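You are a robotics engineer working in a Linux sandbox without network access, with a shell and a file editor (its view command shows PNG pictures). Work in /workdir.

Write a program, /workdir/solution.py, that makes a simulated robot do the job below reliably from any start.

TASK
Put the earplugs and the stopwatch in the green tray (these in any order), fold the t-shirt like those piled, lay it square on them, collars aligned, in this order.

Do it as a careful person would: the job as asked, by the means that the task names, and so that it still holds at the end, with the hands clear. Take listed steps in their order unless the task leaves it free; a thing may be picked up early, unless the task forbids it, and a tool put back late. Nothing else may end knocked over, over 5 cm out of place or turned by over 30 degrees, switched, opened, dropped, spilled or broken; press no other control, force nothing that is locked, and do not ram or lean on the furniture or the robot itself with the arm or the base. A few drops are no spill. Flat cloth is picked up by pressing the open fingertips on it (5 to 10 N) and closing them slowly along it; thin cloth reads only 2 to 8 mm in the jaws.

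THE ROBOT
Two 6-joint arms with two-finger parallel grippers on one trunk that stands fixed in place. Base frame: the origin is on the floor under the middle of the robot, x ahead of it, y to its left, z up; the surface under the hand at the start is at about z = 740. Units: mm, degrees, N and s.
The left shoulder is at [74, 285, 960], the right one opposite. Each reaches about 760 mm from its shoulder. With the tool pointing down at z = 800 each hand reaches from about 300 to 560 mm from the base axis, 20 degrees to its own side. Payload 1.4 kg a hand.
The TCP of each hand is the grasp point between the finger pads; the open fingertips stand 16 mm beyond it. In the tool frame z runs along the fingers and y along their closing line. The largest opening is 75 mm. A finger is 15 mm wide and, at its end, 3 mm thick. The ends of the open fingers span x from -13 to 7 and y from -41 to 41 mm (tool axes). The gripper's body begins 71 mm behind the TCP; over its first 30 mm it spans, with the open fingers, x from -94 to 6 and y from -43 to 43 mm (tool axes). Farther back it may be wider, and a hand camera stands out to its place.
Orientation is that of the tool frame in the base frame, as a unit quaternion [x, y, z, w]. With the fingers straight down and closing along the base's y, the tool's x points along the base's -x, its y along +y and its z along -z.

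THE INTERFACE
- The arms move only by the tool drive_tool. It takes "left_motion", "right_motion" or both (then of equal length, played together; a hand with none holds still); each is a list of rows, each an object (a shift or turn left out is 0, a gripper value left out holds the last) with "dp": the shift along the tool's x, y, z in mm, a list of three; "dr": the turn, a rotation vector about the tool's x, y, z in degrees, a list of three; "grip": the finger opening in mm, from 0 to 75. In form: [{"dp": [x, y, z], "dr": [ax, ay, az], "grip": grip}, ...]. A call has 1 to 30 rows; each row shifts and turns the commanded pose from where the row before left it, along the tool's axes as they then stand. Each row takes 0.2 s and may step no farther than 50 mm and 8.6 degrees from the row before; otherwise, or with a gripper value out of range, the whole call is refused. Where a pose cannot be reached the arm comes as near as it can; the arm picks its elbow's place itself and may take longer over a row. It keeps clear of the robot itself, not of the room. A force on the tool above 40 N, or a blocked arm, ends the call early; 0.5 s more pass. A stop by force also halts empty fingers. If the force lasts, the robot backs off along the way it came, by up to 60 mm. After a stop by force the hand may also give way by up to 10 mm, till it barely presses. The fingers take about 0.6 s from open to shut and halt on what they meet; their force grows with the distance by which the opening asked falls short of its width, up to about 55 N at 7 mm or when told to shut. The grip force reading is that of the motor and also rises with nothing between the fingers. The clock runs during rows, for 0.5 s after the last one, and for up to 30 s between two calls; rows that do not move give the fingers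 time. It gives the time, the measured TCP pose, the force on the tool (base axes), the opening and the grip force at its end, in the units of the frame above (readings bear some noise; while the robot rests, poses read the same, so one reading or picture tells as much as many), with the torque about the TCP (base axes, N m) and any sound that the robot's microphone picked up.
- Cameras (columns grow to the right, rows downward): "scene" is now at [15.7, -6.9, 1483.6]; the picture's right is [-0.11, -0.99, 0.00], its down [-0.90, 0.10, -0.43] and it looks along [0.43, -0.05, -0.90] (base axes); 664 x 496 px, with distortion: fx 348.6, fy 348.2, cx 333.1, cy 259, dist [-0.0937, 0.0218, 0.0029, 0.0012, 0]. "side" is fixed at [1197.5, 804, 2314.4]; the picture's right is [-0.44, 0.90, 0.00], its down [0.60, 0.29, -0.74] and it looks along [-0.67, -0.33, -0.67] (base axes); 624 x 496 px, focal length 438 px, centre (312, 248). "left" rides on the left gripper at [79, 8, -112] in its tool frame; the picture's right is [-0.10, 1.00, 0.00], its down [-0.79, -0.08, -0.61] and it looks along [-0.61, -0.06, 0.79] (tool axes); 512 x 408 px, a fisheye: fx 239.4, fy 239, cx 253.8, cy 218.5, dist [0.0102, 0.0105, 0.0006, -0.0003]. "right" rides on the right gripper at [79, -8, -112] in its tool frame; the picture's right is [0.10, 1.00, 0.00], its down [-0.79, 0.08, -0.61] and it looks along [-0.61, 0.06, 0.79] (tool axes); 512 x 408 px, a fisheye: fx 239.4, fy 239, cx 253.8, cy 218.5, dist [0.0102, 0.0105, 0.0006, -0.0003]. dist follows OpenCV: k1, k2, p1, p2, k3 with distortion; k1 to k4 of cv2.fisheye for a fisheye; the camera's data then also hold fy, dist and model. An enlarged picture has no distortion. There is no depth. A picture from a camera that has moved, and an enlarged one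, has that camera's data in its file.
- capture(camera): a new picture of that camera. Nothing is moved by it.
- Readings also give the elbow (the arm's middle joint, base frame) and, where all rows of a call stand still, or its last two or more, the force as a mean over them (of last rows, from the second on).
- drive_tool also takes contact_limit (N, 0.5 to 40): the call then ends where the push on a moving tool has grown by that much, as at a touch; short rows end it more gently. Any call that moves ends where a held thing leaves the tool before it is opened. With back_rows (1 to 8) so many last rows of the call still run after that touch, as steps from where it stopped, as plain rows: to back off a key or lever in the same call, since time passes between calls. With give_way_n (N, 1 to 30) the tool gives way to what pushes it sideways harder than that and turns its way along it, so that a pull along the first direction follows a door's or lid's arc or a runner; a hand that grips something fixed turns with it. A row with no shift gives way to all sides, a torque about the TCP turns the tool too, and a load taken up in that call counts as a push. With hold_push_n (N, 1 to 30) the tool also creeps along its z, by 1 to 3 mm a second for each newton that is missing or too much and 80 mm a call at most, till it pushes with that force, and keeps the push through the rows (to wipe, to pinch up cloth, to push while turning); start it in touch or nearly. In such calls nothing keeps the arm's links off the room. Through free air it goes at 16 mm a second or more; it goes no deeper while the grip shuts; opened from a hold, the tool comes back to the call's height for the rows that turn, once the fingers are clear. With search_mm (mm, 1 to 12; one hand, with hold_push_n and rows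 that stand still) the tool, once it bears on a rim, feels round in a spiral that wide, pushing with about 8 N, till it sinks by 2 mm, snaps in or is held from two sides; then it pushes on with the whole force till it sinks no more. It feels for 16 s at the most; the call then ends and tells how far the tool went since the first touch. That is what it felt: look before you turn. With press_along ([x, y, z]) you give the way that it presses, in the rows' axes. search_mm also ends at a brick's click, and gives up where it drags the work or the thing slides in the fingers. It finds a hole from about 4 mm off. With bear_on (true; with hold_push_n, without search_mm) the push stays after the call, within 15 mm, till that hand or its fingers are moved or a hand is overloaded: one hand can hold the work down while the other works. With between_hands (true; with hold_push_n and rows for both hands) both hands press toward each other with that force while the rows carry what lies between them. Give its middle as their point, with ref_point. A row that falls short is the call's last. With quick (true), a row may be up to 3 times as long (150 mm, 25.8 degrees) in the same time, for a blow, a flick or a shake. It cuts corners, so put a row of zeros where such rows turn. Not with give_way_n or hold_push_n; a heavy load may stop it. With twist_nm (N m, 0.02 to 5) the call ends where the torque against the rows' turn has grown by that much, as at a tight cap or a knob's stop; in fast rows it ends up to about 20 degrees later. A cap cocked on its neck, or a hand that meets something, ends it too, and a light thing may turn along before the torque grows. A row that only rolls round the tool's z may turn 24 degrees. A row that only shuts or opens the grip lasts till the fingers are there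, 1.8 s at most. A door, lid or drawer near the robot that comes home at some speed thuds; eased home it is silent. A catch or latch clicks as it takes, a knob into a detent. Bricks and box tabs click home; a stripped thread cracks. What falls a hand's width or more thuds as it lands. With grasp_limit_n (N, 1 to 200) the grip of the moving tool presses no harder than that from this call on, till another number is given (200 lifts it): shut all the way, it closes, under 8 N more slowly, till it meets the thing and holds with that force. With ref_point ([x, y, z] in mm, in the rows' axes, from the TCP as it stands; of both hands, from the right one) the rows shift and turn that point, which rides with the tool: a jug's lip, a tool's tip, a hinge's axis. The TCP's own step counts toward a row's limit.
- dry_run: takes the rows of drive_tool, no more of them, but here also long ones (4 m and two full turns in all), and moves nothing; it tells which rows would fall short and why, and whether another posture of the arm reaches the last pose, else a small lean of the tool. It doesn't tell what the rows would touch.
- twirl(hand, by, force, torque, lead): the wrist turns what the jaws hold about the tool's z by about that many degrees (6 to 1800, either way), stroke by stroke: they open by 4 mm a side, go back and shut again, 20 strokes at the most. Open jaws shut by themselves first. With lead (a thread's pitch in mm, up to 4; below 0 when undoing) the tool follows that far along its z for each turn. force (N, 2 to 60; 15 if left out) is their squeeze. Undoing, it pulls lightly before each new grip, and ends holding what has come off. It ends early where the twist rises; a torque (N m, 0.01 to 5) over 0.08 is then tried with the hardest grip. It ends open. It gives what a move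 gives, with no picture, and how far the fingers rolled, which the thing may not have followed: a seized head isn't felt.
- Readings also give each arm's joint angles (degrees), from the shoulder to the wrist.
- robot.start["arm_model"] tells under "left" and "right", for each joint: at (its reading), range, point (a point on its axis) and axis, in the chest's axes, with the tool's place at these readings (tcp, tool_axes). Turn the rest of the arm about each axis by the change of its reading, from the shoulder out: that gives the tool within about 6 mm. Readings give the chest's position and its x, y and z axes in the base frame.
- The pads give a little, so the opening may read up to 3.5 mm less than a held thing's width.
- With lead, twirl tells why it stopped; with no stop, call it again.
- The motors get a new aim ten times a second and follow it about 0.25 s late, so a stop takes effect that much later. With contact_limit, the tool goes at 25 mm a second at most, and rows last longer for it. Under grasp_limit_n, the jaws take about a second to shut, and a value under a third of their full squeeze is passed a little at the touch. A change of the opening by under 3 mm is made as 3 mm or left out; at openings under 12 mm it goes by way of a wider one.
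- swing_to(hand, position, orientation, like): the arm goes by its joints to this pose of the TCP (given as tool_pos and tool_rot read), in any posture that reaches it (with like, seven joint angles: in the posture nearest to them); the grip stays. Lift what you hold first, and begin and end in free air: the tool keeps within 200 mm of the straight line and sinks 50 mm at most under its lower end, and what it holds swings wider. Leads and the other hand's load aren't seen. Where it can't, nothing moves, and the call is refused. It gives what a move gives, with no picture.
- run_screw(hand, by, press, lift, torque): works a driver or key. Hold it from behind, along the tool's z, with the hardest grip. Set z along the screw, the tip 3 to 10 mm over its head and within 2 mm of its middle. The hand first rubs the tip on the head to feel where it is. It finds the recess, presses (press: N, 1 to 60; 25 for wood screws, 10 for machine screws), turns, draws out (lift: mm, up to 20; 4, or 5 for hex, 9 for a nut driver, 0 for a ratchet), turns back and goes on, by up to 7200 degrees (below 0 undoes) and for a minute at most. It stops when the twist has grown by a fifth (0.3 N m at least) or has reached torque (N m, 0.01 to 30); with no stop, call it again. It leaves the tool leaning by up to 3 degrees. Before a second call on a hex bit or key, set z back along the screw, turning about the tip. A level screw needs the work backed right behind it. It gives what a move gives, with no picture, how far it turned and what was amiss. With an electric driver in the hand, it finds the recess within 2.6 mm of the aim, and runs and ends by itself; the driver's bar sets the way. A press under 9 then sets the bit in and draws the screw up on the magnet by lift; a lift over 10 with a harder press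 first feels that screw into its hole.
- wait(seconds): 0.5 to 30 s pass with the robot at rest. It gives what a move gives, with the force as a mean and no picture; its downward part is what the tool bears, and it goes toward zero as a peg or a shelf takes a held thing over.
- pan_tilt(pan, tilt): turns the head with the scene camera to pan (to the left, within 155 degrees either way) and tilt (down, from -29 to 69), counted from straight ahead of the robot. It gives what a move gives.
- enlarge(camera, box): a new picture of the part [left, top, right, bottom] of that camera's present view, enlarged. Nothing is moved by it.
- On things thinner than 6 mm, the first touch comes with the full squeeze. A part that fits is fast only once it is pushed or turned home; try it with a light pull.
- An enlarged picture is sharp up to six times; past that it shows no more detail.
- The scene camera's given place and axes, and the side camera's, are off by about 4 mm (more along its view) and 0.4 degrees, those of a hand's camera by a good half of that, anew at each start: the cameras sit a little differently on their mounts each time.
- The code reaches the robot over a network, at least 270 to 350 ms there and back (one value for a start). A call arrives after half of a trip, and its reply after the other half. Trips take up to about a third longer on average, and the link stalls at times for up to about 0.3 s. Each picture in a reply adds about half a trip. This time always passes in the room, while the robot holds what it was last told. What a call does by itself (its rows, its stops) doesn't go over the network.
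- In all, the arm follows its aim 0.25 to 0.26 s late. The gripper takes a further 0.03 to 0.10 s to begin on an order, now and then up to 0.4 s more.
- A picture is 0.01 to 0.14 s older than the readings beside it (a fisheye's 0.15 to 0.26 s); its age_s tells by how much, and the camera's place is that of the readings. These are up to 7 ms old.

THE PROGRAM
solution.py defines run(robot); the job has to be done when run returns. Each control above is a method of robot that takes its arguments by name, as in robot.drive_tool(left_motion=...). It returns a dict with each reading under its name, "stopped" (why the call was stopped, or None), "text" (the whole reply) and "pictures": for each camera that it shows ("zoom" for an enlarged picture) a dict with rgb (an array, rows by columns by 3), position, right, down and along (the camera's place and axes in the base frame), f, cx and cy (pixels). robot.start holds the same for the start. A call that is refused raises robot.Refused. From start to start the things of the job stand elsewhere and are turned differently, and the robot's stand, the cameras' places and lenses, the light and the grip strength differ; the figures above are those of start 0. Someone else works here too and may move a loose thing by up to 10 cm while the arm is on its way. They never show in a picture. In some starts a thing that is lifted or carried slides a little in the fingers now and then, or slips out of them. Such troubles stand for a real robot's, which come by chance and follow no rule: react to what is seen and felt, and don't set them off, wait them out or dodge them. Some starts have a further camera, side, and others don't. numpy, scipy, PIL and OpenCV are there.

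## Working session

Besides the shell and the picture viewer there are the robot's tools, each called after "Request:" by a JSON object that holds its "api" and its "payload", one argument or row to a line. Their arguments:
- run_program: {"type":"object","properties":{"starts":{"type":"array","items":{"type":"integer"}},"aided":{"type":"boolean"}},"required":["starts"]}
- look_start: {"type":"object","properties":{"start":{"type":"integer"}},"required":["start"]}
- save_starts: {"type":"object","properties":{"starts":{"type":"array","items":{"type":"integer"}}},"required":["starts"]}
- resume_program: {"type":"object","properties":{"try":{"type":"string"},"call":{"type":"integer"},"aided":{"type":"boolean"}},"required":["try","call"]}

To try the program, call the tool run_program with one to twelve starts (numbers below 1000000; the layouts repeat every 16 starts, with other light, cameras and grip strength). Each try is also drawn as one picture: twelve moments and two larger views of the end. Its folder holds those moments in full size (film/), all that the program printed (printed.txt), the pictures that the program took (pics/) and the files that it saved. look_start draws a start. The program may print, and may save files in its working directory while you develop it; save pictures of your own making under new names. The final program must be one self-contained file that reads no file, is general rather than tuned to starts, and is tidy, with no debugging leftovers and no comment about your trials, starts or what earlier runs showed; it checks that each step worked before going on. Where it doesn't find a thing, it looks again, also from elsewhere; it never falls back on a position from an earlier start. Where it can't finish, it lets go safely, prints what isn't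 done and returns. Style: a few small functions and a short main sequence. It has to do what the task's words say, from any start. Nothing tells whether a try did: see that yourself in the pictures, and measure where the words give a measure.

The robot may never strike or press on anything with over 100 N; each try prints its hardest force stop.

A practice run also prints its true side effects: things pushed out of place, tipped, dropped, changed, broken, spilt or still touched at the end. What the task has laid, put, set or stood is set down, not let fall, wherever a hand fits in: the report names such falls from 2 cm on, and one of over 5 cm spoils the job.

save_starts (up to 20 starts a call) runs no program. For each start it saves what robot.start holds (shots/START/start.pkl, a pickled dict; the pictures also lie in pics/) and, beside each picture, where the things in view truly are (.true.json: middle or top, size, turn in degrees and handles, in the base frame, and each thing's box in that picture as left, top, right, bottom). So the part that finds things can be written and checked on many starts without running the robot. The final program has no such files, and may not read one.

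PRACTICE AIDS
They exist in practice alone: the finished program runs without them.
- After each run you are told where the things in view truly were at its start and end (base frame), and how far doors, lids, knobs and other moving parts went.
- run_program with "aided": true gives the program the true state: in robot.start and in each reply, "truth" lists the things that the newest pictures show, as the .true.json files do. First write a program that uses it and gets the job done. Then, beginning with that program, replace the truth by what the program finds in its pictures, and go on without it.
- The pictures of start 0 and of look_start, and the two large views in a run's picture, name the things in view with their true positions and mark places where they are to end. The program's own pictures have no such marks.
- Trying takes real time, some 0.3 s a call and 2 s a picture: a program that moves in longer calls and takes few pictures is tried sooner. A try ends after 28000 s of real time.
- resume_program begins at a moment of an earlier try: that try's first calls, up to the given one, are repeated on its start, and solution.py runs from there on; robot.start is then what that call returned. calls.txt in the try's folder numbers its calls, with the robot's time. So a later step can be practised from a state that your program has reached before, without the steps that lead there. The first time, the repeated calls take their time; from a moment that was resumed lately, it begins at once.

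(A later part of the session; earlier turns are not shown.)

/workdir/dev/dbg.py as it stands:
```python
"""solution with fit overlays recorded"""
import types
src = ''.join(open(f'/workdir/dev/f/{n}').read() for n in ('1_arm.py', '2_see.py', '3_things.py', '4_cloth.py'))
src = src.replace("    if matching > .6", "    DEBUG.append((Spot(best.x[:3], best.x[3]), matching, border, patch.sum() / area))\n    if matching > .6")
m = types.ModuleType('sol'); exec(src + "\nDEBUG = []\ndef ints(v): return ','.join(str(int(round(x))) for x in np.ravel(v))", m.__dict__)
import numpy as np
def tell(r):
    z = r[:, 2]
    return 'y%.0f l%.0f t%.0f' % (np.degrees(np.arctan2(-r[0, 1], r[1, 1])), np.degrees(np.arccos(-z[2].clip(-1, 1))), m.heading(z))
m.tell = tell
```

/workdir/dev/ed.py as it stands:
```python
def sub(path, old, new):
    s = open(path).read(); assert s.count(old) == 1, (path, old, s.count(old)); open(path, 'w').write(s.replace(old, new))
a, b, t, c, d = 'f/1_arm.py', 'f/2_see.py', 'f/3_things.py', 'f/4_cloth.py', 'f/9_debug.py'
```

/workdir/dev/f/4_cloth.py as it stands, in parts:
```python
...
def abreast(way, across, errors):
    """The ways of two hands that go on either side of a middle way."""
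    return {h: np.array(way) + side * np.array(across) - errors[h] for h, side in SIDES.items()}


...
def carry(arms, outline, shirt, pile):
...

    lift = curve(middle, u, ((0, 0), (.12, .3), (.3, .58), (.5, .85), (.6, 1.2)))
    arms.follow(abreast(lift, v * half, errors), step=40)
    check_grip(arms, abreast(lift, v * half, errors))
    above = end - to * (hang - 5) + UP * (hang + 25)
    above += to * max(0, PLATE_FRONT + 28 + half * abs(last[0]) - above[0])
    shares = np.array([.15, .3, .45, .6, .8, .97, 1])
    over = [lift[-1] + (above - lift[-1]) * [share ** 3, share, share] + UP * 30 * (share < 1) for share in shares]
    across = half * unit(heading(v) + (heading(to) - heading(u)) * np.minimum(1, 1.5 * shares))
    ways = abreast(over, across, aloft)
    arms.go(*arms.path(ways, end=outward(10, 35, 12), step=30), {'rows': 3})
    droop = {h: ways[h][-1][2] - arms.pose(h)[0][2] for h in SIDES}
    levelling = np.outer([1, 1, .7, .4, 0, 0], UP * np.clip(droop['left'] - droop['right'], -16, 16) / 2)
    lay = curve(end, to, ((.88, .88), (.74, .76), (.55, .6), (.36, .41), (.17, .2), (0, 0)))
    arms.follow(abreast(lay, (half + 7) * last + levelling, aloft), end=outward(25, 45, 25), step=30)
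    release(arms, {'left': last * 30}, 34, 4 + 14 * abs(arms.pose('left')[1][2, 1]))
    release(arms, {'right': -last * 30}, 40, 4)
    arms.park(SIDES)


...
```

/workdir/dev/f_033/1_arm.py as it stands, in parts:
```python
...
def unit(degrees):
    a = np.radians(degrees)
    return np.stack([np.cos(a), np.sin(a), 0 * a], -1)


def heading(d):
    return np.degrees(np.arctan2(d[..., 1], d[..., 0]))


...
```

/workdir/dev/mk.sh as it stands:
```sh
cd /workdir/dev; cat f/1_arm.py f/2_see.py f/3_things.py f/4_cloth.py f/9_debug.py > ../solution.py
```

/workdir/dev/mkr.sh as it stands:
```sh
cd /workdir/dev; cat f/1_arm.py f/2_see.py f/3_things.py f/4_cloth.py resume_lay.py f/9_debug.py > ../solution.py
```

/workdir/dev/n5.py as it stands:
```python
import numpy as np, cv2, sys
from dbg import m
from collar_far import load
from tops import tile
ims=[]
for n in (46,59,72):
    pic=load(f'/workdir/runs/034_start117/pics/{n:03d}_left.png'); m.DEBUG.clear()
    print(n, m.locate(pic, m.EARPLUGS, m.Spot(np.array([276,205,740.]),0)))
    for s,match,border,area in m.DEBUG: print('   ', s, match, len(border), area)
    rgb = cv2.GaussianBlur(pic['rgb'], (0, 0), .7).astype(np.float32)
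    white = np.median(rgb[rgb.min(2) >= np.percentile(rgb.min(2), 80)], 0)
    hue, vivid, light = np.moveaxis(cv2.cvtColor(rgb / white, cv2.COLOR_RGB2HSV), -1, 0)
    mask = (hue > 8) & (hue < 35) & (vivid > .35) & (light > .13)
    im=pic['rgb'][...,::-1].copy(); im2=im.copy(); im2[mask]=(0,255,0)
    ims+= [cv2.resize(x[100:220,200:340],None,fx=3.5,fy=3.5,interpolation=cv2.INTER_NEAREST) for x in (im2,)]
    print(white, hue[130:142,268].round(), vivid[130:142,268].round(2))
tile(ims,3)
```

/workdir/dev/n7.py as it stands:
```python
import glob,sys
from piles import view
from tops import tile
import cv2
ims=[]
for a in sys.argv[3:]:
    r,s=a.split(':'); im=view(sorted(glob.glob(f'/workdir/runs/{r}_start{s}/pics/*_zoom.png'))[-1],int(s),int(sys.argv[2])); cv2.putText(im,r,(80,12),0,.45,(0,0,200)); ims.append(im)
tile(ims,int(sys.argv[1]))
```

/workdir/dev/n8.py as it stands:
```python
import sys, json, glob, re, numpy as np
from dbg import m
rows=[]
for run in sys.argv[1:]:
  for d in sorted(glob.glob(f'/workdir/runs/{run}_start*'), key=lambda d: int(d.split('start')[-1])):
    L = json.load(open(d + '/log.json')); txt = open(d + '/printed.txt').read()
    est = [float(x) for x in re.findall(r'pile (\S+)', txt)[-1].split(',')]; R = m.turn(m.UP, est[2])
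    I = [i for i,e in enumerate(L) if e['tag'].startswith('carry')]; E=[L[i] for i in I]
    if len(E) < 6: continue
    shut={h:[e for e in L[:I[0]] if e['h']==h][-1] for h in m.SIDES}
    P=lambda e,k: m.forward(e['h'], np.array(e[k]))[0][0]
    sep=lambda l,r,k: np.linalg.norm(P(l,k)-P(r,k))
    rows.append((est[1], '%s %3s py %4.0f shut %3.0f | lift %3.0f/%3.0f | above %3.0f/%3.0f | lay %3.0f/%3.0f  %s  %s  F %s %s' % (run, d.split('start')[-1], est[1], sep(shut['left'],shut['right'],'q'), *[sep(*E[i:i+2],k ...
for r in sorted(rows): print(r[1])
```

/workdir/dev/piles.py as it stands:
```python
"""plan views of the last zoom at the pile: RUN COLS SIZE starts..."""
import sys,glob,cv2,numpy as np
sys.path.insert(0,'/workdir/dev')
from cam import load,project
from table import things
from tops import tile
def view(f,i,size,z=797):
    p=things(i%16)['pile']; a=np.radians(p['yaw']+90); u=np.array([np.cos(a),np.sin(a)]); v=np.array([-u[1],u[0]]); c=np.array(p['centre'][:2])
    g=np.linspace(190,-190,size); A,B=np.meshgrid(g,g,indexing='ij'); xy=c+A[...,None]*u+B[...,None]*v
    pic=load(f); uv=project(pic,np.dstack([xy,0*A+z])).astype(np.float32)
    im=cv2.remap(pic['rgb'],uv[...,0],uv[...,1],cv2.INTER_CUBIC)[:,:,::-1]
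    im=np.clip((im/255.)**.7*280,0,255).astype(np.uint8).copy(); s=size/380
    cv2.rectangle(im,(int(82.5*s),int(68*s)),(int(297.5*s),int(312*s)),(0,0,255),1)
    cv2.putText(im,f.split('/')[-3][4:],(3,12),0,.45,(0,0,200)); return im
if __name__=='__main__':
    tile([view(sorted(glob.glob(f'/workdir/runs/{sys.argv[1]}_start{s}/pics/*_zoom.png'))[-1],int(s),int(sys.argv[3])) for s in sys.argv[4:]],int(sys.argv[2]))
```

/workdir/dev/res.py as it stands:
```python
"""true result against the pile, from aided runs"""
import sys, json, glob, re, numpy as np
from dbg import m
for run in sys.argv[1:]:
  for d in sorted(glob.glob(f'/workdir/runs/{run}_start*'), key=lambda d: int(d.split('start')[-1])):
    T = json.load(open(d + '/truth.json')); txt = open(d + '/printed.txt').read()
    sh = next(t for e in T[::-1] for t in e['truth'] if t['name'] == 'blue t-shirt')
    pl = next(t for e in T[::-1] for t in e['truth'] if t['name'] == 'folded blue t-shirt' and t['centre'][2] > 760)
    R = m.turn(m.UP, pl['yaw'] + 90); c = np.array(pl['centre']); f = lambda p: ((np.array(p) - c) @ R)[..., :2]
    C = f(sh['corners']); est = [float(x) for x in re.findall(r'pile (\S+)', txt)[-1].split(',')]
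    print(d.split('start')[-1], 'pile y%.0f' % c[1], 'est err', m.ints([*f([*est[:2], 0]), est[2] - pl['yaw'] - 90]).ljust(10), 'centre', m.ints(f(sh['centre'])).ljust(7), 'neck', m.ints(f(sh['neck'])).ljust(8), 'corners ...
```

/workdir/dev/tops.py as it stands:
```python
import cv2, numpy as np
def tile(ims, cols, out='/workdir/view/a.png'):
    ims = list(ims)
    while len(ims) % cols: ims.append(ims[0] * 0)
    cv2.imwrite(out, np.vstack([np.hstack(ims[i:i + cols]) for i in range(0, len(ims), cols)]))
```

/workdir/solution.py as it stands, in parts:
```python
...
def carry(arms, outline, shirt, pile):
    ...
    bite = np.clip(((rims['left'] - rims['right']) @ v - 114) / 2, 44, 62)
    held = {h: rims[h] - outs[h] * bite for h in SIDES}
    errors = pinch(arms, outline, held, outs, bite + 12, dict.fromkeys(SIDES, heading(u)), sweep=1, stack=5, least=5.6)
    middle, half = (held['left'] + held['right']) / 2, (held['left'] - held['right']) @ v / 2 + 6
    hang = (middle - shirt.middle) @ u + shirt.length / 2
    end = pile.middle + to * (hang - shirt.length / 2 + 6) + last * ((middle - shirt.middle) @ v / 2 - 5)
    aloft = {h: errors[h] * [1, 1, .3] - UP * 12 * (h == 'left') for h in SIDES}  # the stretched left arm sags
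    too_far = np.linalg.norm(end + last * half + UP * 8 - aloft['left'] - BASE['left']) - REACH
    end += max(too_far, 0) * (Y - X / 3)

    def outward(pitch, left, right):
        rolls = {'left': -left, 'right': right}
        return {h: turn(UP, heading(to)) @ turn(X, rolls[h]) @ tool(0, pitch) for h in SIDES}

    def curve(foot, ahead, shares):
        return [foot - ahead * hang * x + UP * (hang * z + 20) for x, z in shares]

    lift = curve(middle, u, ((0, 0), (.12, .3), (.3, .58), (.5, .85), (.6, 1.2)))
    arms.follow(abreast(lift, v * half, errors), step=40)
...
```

Request:
{"api": "resume_program", "payload": {
  "try": "034_start112",
  "call": 147,
  "aided": true
}}

```text
start 112: the program ran to its end; ended at 357 s after 24 calls; force stops 0; side effects: none; picture: runs/035_start112/film.png
truly, at the start (base frame, mm): earplugs middle [576.0, -532.0, 762.0], turned -110.0 degrees; odds tray top [505.0, 320.0, 744.0], turned 0.0 degrees; stopwatch middle [500.0, -392.0, 750.0], turned 13.0 degrees; blue t-shirt middle [444.0, -70.0, 742.0], its own corners (two of the hem, then the upper outer ends) [[191.0, -261.0, 742.0], [178.0, 103.0, 742.0], [561.0, 209.0, 743.0], [580.0, -340.0, 743.0]], the middle of its top edge [668.0, -62.0, 742.0], 100% lying open; folded blue t-shirt middle [303.0, -453.0, 771.0], turned -89.0 degrees; folded blue t-shirt middle [312.0, -460.0, 750.0], turned -91.0 degrees; green tray middle [505.0, 320.0, 757.0], turned 0.0 degrees
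truly, at the end (base frame, mm): earplugs middle [459.0, 319.0, 766.0], turned 14.0 degrees; odds tray top [505.0, 320.0, 744.0], turned 0.0 degrees; stopwatch middle [533.0, 320.0, 754.0], turned -90.0 degrees; blue t-shirt middle [304.0, -444.0, 795.0], its own corners (two of the hem, then the upper outer ends) [[396.0, -359.0, 786.0], [403.0, -524.0, 787.0], [357.0, -417.0, 795.0], [337.0, -442.0, 786.0]], the middle of its top edge [422.0, -441.0, 781.0], 28% lying open; folded blue t-shirt middle [304.0, -447.0, 771.0], turned -85.0 degrees; folded blue t-shirt middle [317.0, -451.0, 750.0], turned -88.0 degrees; green tray middle [505.0, 320.0, 757.0], turned 0.0 degrees; plug-on coil middle [162.0, -1010.0, 753.0], turned -90.0 degrees
pile 302,-457,1,208 
packet 340,-53,-20,234,224 pile 302,-457,1,208  8.8 8.6 0,8,2 1,-3,-4 
packet 306,-464,4,234,218
```

Request:
{"api": "resume_program", "payload": {
  "try": "033_start96",
  "call": 146,
  "aided": true
}}

```text
start 96: the program ran to its end; ended at 349 s after 24 calls; force stops 0; side effects: none; picture: runs/036_start96/film.png
truly, at the start (base frame, mm): earplugs middle [576.0, -532.0, 762.0], turned -110.0 degrees; odds tray top [505.0, 320.0, 744.0], turned 0.0 degrees; stopwatch middle [500.0, -392.0, 750.0], turned 13.0 degrees; blue t-shirt middle [444.0, -70.0, 742.0], its own corners (two of the hem, then the upper outer ends) [[191.0, -261.0, 742.0], [178.0, 103.0, 742.0], [561.0, 209.0, 743.0], [580.0, -340.0, 743.0]], the middle of its top edge [668.0, -62.0, 742.0], 100% lying open; folded blue t-shirt middle [303.0, -453.0, 771.0], turned -89.0 degrees; folded blue t-shirt middle [312.0, -460.0, 750.0], turned -91.0 degrees; green tray middle [505.0, 320.0, 757.0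], turned 0.0 degrees
truly, at the end (base frame, mm): earplugs middle [459.0, 324.0, 766.0], turned 16.0 degrees; odds tray top [505.0, 320.0, 744.0], turned 0.0 degrees; stopwatch middle [536.0, 324.0, 754.0], turned -91.0 degrees; blue t-shirt middle [315.0, -445.0, 795.0], its own corners (two of the hem, then the upper outer ends) [[417.0, -351.0, 785.0], [418.0, -530.0, 787.0], [346.0, -428.0, 795.0], [358.0, -450.0, 786.0]], the middle of its top edge [431.0, -441.0, 786.0], 27% lying open; folded blue t-shirt middle [303.0, -451.0, 771.0], turned -88.0 degrees; folded blue t-shirt middle [313.0, -457.0, 750.0], turned -90.0 degrees; green tray middle [505.0, 320.0, 757.0], turned 0.0 degrees; plug-on coil middle [162.0, -1010.0, 753.0], turned -90.0 degrees
pile 309,-454,2,208 
packet 353,-33,-16,229,226 pile 309,-454,2,208  7.4 8.6 -5,6,3 -1,-1,-4 
packet 317,-459,2,246,207
```

```bash
cd /workdir/dev; python n7.py 4 380 034:112 035:112 033:96 036:96; python n8.py 035 036; python res.py 035 036
```

```text
035 112 py -457 shut 115 | lift 116/114 | above 108/111 | lay 131/126  y-8 l65 t-58  y0 l33 t44  F -3,8,1 -4,4,0
036  96 py -454 shut 115 | lift 120/115 | above 112/111 | lay 135/128  y-6 l65 t-57  y1 l33 t45  F -4,7,2 -2,2,0
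112 pile y-447 est err -3,-10,-4  centre 0,3     neck 118,-4   corners 106,113   -100,105  -113,-98  100,-104  hem 99,80 92,-85 top 42.0
96 pile y-451 est err 6,-3,0     centre 12,6    neck 128,6    corners 110,119   -89,111   -96,-103  111,-105  hem 117,96 112,-83 top 43.0
```

View /workdir/view/a.png

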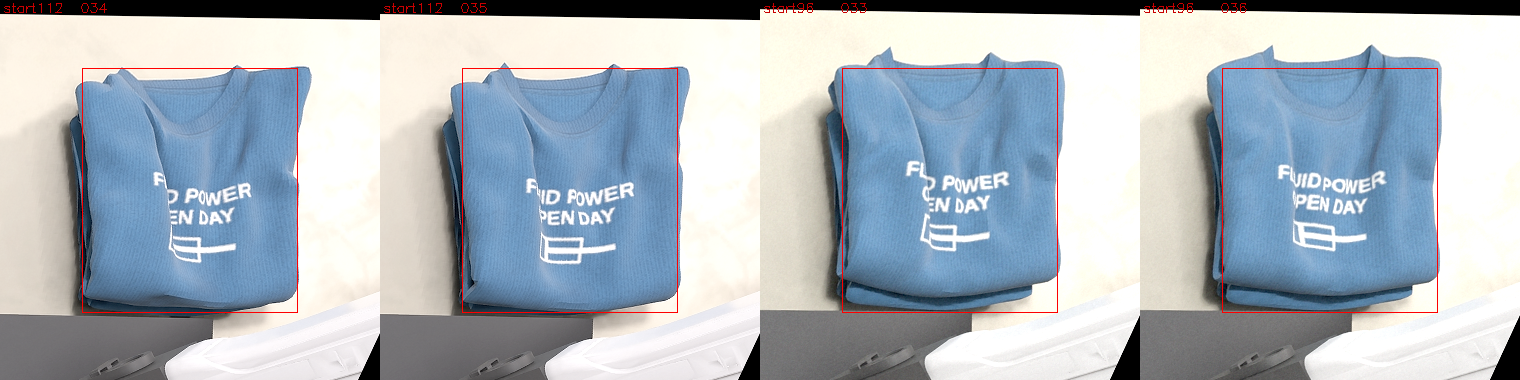

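```bash
cd /workdir/dev; python - <<'E'
from ed import *
sub(c, "abreast(lay, (half + 7) * last + levelling, aloft)", "abreast(lay, (half + 10) * last + levelling, aloft)")
sub(c, "    across = half * unit(heading(v)", "    across = (half + 10 * shares[:, None]) * unit(heading(v)")
E
sh mkr.sh
```

```text
(no output)
```

Request:
{"api": "resume_program", "payload": {
  "try": "033_start96",
  "call": 146,
  "aided": true
}}

```text
start 96: the program ran to its end; ended at 350 s after 24 calls; force stops 0; side effects: none; picture: runs/037_start96/film.png
truly, at the start (base frame, mm): earplugs middle [576.0, -532.0, 762.0], turned -110.0 degrees; odds tray top [505.0, 320.0, 744.0], turned 0.0 degrees; stopwatch middle [500.0, -392.0, 750.0], turned 13.0 degrees; blue t-shirt middle [444.0, -70.0, 742.0], its own corners (two of the hem, then the upper outer ends) [[191.0, -261.0, 742.0], [178.0, 103.0, 742.0], [561.0, 209.0, 743.0], [580.0, -340.0, 743.0]], the middle of its top edge [668.0, -62.0, 742.0], 100% lying open; folded blue t-shirt middle [303.0, -453.0, 771.0], turned -89.0 degrees; folded blue t-shirt middle [312.0, -460.0, 750.0], turned -91.0 degrees; green tray middle [505.0, 320.0, 757.0], turned 0.0 degrees
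truly, at the end (base frame, mm): earplugs middle [459.0, 324.0, 766.0], turned 16.0 degrees; odds tray top [505.0, 320.0, 744.0], turned 0.0 degrees; stopwatch middle [536.0, 324.0, 754.0], turned -91.0 degrees; blue t-shirt middle [314.0, -446.0, 794.0], its own corners (two of the hem, then the upper outer ends) [[412.0, -348.0, 783.0], [420.0, -531.0, 785.0], [343.0, -429.0, 798.0], [361.0, -448.0, 786.0]], the middle of its top edge [429.0, -441.0, 788.0], 28% lying open; folded blue t-shirt middle [304.0, -448.0, 771.0], turned -85.0 degrees; folded blue t-shirt middle [317.0, -452.0, 750.0], turned -88.0 degrees; green tray middle [505.0, 320.0, 757.0], turned 0.0 degrees; plug-on coil middle [162.0, -1010.0, 753.0], turned -90.0 degrees
pile 309,-454,2,208 
packet 352,-34,-15,230,226 pile 309,-454,2,208  7.6 8.6 -5,7,3 0,-1,-4 
packet 316,-459,4,243,215
```

Request:
{"api": "resume_program", "payload": {
  "try": "034_start112",
  "call": 147,
  "aided": true
}}

```text
start 112: the program ran to its end; ended at 358 s after 24 calls; force stops 0; side effects: none; picture: runs/038_start112/film.png
truly, at the start (base frame, mm): earplugs middle [576.0, -532.0, 762.0], turned -110.0 degrees; odds tray top [505.0, 320.0, 744.0], turned 0.0 degrees; stopwatch middle [500.0, -392.0, 750.0], turned 13.0 degrees; blue t-shirt middle [444.0, -70.0, 742.0], its own corners (two of the hem, then the upper outer ends) [[191.0, -261.0, 742.0], [178.0, 103.0, 742.0], [561.0, 209.0, 743.0], [580.0, -340.0, 743.0]], the middle of its top edge [668.0, -62.0, 742.0], 100% lying open; folded blue t-shirt middle [303.0, -453.0, 771.0], turned -89.0 degrees; folded blue t-shirt middle [312.0, -460.0, 750.0], turned -91.0 degrees; green tray middle [505.0, 320.0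, 757.0], turned 0.0 degrees
truly, at the end (base frame, mm): earplugs middle [459.0, 319.0, 766.0], turned 14.0 degrees; odds tray top [505.0, 320.0, 744.0], turned 0.0 degrees; stopwatch middle [533.0, 320.0, 754.0], turned -90.0 degrees; blue t-shirt middle [305.0, -442.0, 795.0], its own corners (two of the hem, then the upper outer ends) [[392.0, -353.0, 787.0], [405.0, -526.0, 787.0], [355.0, -418.0, 793.0], [340.0, -442.0, 786.0]], the middle of its top edge [423.0, -437.0, 784.0], 28% lying open; folded blue t-shirt middle [304.0, -447.0, 771.0], turned -85.0 degrees; folded blue t-shirt middle [317.0, -451.0, 750.0], turned -88.0 degrees; green tray middle [505.0, 320.0, 757.0], turned 0.0 degrees; plug-on coil middle [162.0, -1010.0, 753.0], turned -90.0 degrees
pile 302,-457,1,208 
packet 341,-53,-21,234,224 pile 302,-457,1,208  8.8 8.8 0,8,2 2,-4,-4 
packet 306,-461,2,234,216
```

```bash
cd /workdir/dev; python n7.py 3 380 034:112 035:112 038:112 033:96 036:96 037:96; python n8.py 037 038; python res.py 037 038
```

```text
038 112 py -457 shut 111 | lift 115/114 | above 128/129 | lay 136/128  y-6 l63 t-60  y1 l33 t45  F -2,7,1 -4,4,0
037  96 py -454 shut 116 | lift 119/115 | above 133/130 | lay 140/132  y-7 l63 t-57  y1 l34 t45  F -4,7,2 -3,3,0
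96 pile y-448 est err 4,-6,-3    centre 10,1    neck 125,-4   corners 110,117   -91,107   -99,-106  106,-115  hem 116,90 108,-93 top 43.0
112 pile y-447 est err -3,-10,-4  centre 1,5     neck 119,0    corners 105,115   -107,110  -111,-93  99,-112   hem 96,86 94,-88 top 39.0
```

View /workdir/view/a.png

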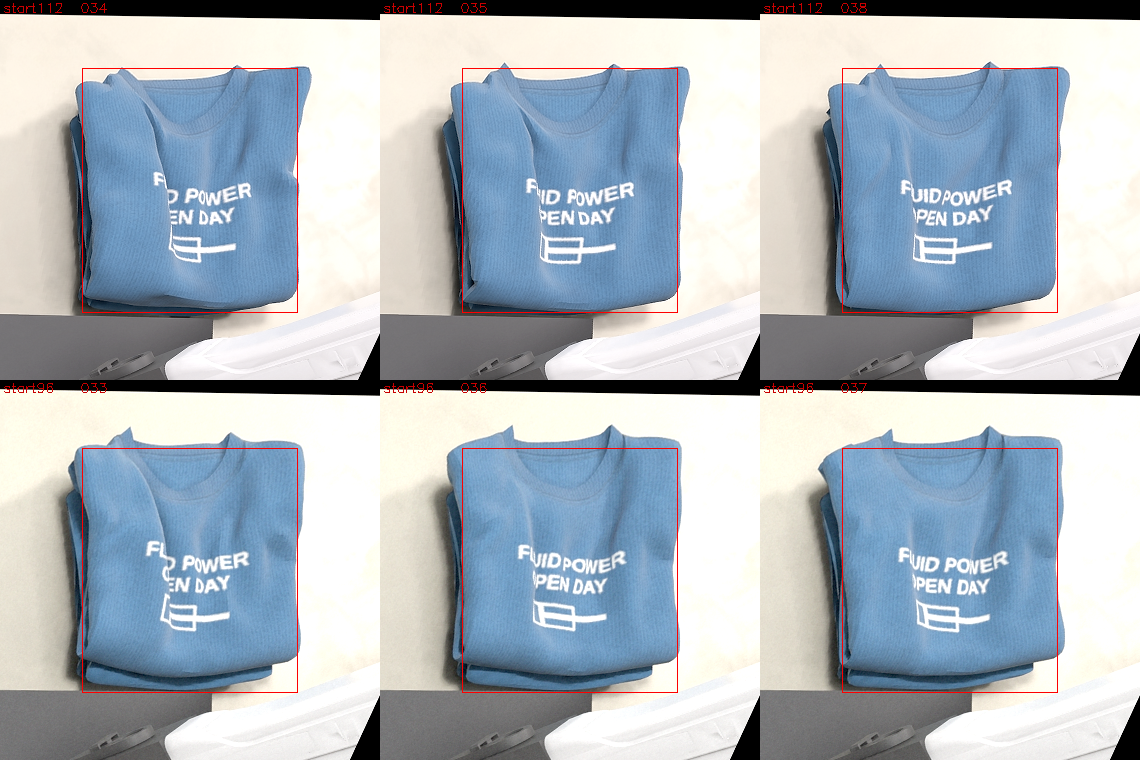

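```bash
cd /workdir/dev; python - <<'E'
from ed import *
sub(c, "abreast(lay, (half + 10) * last + levelling, aloft)", "abreast(lay, (half + slack) * last + levelling, aloft)")
sub(c, "    across = (half + 10 * shares[:, None]) * unit(heading(v) + (heading(to) - heading(u)) * np.minimum(1, 1.5 * shares))\n",
 "    swing = (heading(to) - heading(u)) * np.minimum(1, 1.5 * shares)\n    across = (half + slack * shares[:, None]) * unit(heading(v) + swing)\n")
sub(c, "    end += max(too_far, 0) * (Y - X / 3)\n", "    end += max(too_far, 0) * (Y - X / 3)\n    slack = np.interp(too_far, (-170, 0), (3, 10))  # hands that roll outward have to part to keep the cloth taut\n")
E
python n5.py | grep -v '^\['; sh mk.sh; timeout 400 python fake8.py 10 7 2>&1 | tail -3; cat f/[1-4]*.py > ../solution.py; awk 'length>120' ../solution.py; cp -r f f_039; cp ../solution.py final_039.py; sed -n '/^def take/,/^def held_pose/p;/^def carry/,/^def lies_square/p' ../solution.py
```

```text
46 Spot(foot=array([271.10302057, 218.33570882, 740.62824798]), yaw=np.float64(0.06802526390987396))
    Spot(foot=array([271.10302057, 218.33570882, 741.04707997]), yaw=np.float64(180.06802526390987)) 1.0 119 1.671941216181786
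59 Spot(foot=array([271.26798608, 218.73981765, 740.97689141]), yaw=np.float64(-0.011182229076325712))
    Spot(foot=array([271.26798608, 218.73981765, 741.62815235]), yaw=np.float64(359.9888177709237)) 1.0 61 1.6569082429597402
72 Spot(foot=array([271.14487752, 218.63789786, 740.98701397]), yaw=np.float64(0.043413849244188896))
    Spot(foot=array([271.14487752, 218.63789786, 741.64502328]), yaw=np.float64(180.04341384924416)) 1.0 60 1.6539799979648677
packet 335,-11,-12,232,210 pile 306,-374,10,200 [l4 r4] [l4 r4] [l4 r4] [l4 r4]  4 4 0,0,1 0,0,0 
packet 305,-384,11,229,199 
T 307 cpu 52 apart 36 {'jar': array([-41.,   0.,   0.]), 'sw': array([35., -0.,  0.])}
def take(arms, hand, thing, spot, goal):
    """Closes in on a thing under the hand's camera and grips it. Gives both holds and its foot in tool axes."""
    close, seen, rot = False, True, tool(heading(spot.foot - BASE[hand]), 10)
    for _ in range(7):
        first, last = choose_holds(hand, thing, spot, goal, rot)
        tip, rot = hold_pose(hand, thing, *first)
        now = arms.pose(hand)
        off = distance(tip, now[0]) + angle(rot, now[1])
        if close and off < 20:
            arms.settle(hand, (tip + at_z(tip, now[0][2])) / 2, rot)
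            arms.settle(hand, tip, rot, tries=3)
            if np.linalg.norm(arms.pose(hand)[0] - tip) > 12 or not arms.set_grip(hand, 0, 30):
                break
            tip, rot = arms.pose(hand)
            return first, last, (spot.foot - tip) @ rot * [1, 0, 1]
        if close and off >= 50:
            arms.follow({hand: [now[0] + UP * 50]}, opening=75)
        close = off < 50
        if close:
            arms.settle(hand, at_z(tip, spot.foot[2] + thing.height + 18), rot, step=16)
        else:
            arms.travel(postures({hand: at_z(tip, TABLE + 90)}, {hand: rot}, opening=75), grip=75)
        before, seen = seen, locate(arms.capture(hand), thing, spot)
        if not seen and not before:
            break
        spot = seen or spot
    return None


def held_pose(hand, hold, grip):
def carry(arms, outline, shirt, pile):
    """Takes both halves at the sides near the collar, lets the shirt hang, and lays it on the pile fold first."""
    u, v, to, last = shirt.u, left_of(shirt.u), pile.u, left_of(pile.u)
    outs = {h: side * v for h, side in SIDES.items()}
    rims = {h: rim(outline, u, outs[h], shirt.middle @ u + shirt.length / 2 - 64) for h in SIDES}
    bite = np.clip(((rims['left'] - rims['right']) @ v - 114) / 2, 44, 62)
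    held = {h: rims[h] - outs[h] * bite for h in SIDES}
    errors = pinch(arms, outline, held, outs, bite + 12, dict.fromkeys(SIDES, heading(u)), sweep=1, stack=5, least=5.6)
    middle, half = (held['left'] + held['right']) / 2, (held['left'] - held['right']) @ v / 2 + 6
    hang = (middle - shirt.middle) @ u + shirt.length / 2
    end = pile.middle + to * (hang - shirt.length / 2 + 6) + last * ((middle - shirt.middle) @ v / 2 - 5)
    aloft = {h: errors[h] * [1, 1, .3] - UP * 12 * (h == 'left') for h in SIDES}  # the stretched left arm sags
    too_far = np.linalg.norm(end + last * half + UP * 8 - aloft['left'] - BASE['left']) - REACH
    end += max(too_far, 0) * (Y - X / 3)
    slack = np.interp(too_far, (-170, 0), (3, 10))  # hands that roll outward have to part to keep the cloth taut

    def outward(pitch, left, right):
        rolls = {'left': -left, 'right': right}
        return {h: turn(UP, heading(to)) @ turn(X, rolls[h]) @ tool(0, pitch) for h in SIDES}

    def curve(foot, ahead, shares):
        return [foot - ahead * hang * x + UP * (hang * z + 20) for x, z in shares]

    lift = curve(middle, u, ((0, 0), (.12, .3), (.3, .58), (.5, .85), (.6, 1.2)))
    arms.follow(abreast(lift, v * half, errors), step=40)
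    check_grip(arms, abreast(lift, v * half, errors))
    above = end - to * (hang - 5) + UP * (hang + 25)
    above += to * max(0, PLATE_FRONT + 28 + half * abs(last[0]) - above[0])
    shares = np.array([.15, .3, .45, .6, .8, .97, 1])
    over = [lift[-1] + (above - lift[-1]) * [share ** 3, share, share] + UP * 30 * (share < 1) for share in shares]
    swing = (heading(to) - heading(u)) * np.minimum(1, 1.5 * shares)
    across = (half + slack * shares[:, None]) * unit(heading(v) + swing)
    ways = abreast(over, across, aloft)
    arms.go(*arms.path(ways, end=outward(10, 35, 12), step=30), {'rows': 3})
    droop = {h: ways[h][-1][2] - arms.pose(h)[0][2] for h in SIDES}
    levelling = np.outer([1, 1, .7, .4, 0, 0], UP * np.clip(droop['left'] - droop['right'], -16, 16) / 2)
    lay = curve(end, to, ((.88, .88), (.74, .76), (.55, .6), (.36, .41), (.17, .2), (0, 0)))
    arms.follow(abreast(lay, (half + slack) * last + levelling, aloft), end=outward(25, 45, 25), step=30)
    release(arms, {'left': last * 30}, 34, 4 + 14 * abs(arms.pose('left')[1][2, 1]))
    release(arms, {'right': -last * 30}, 40, 4)
    arms.park(SIDES)


def lies_square(arms, pile):
```

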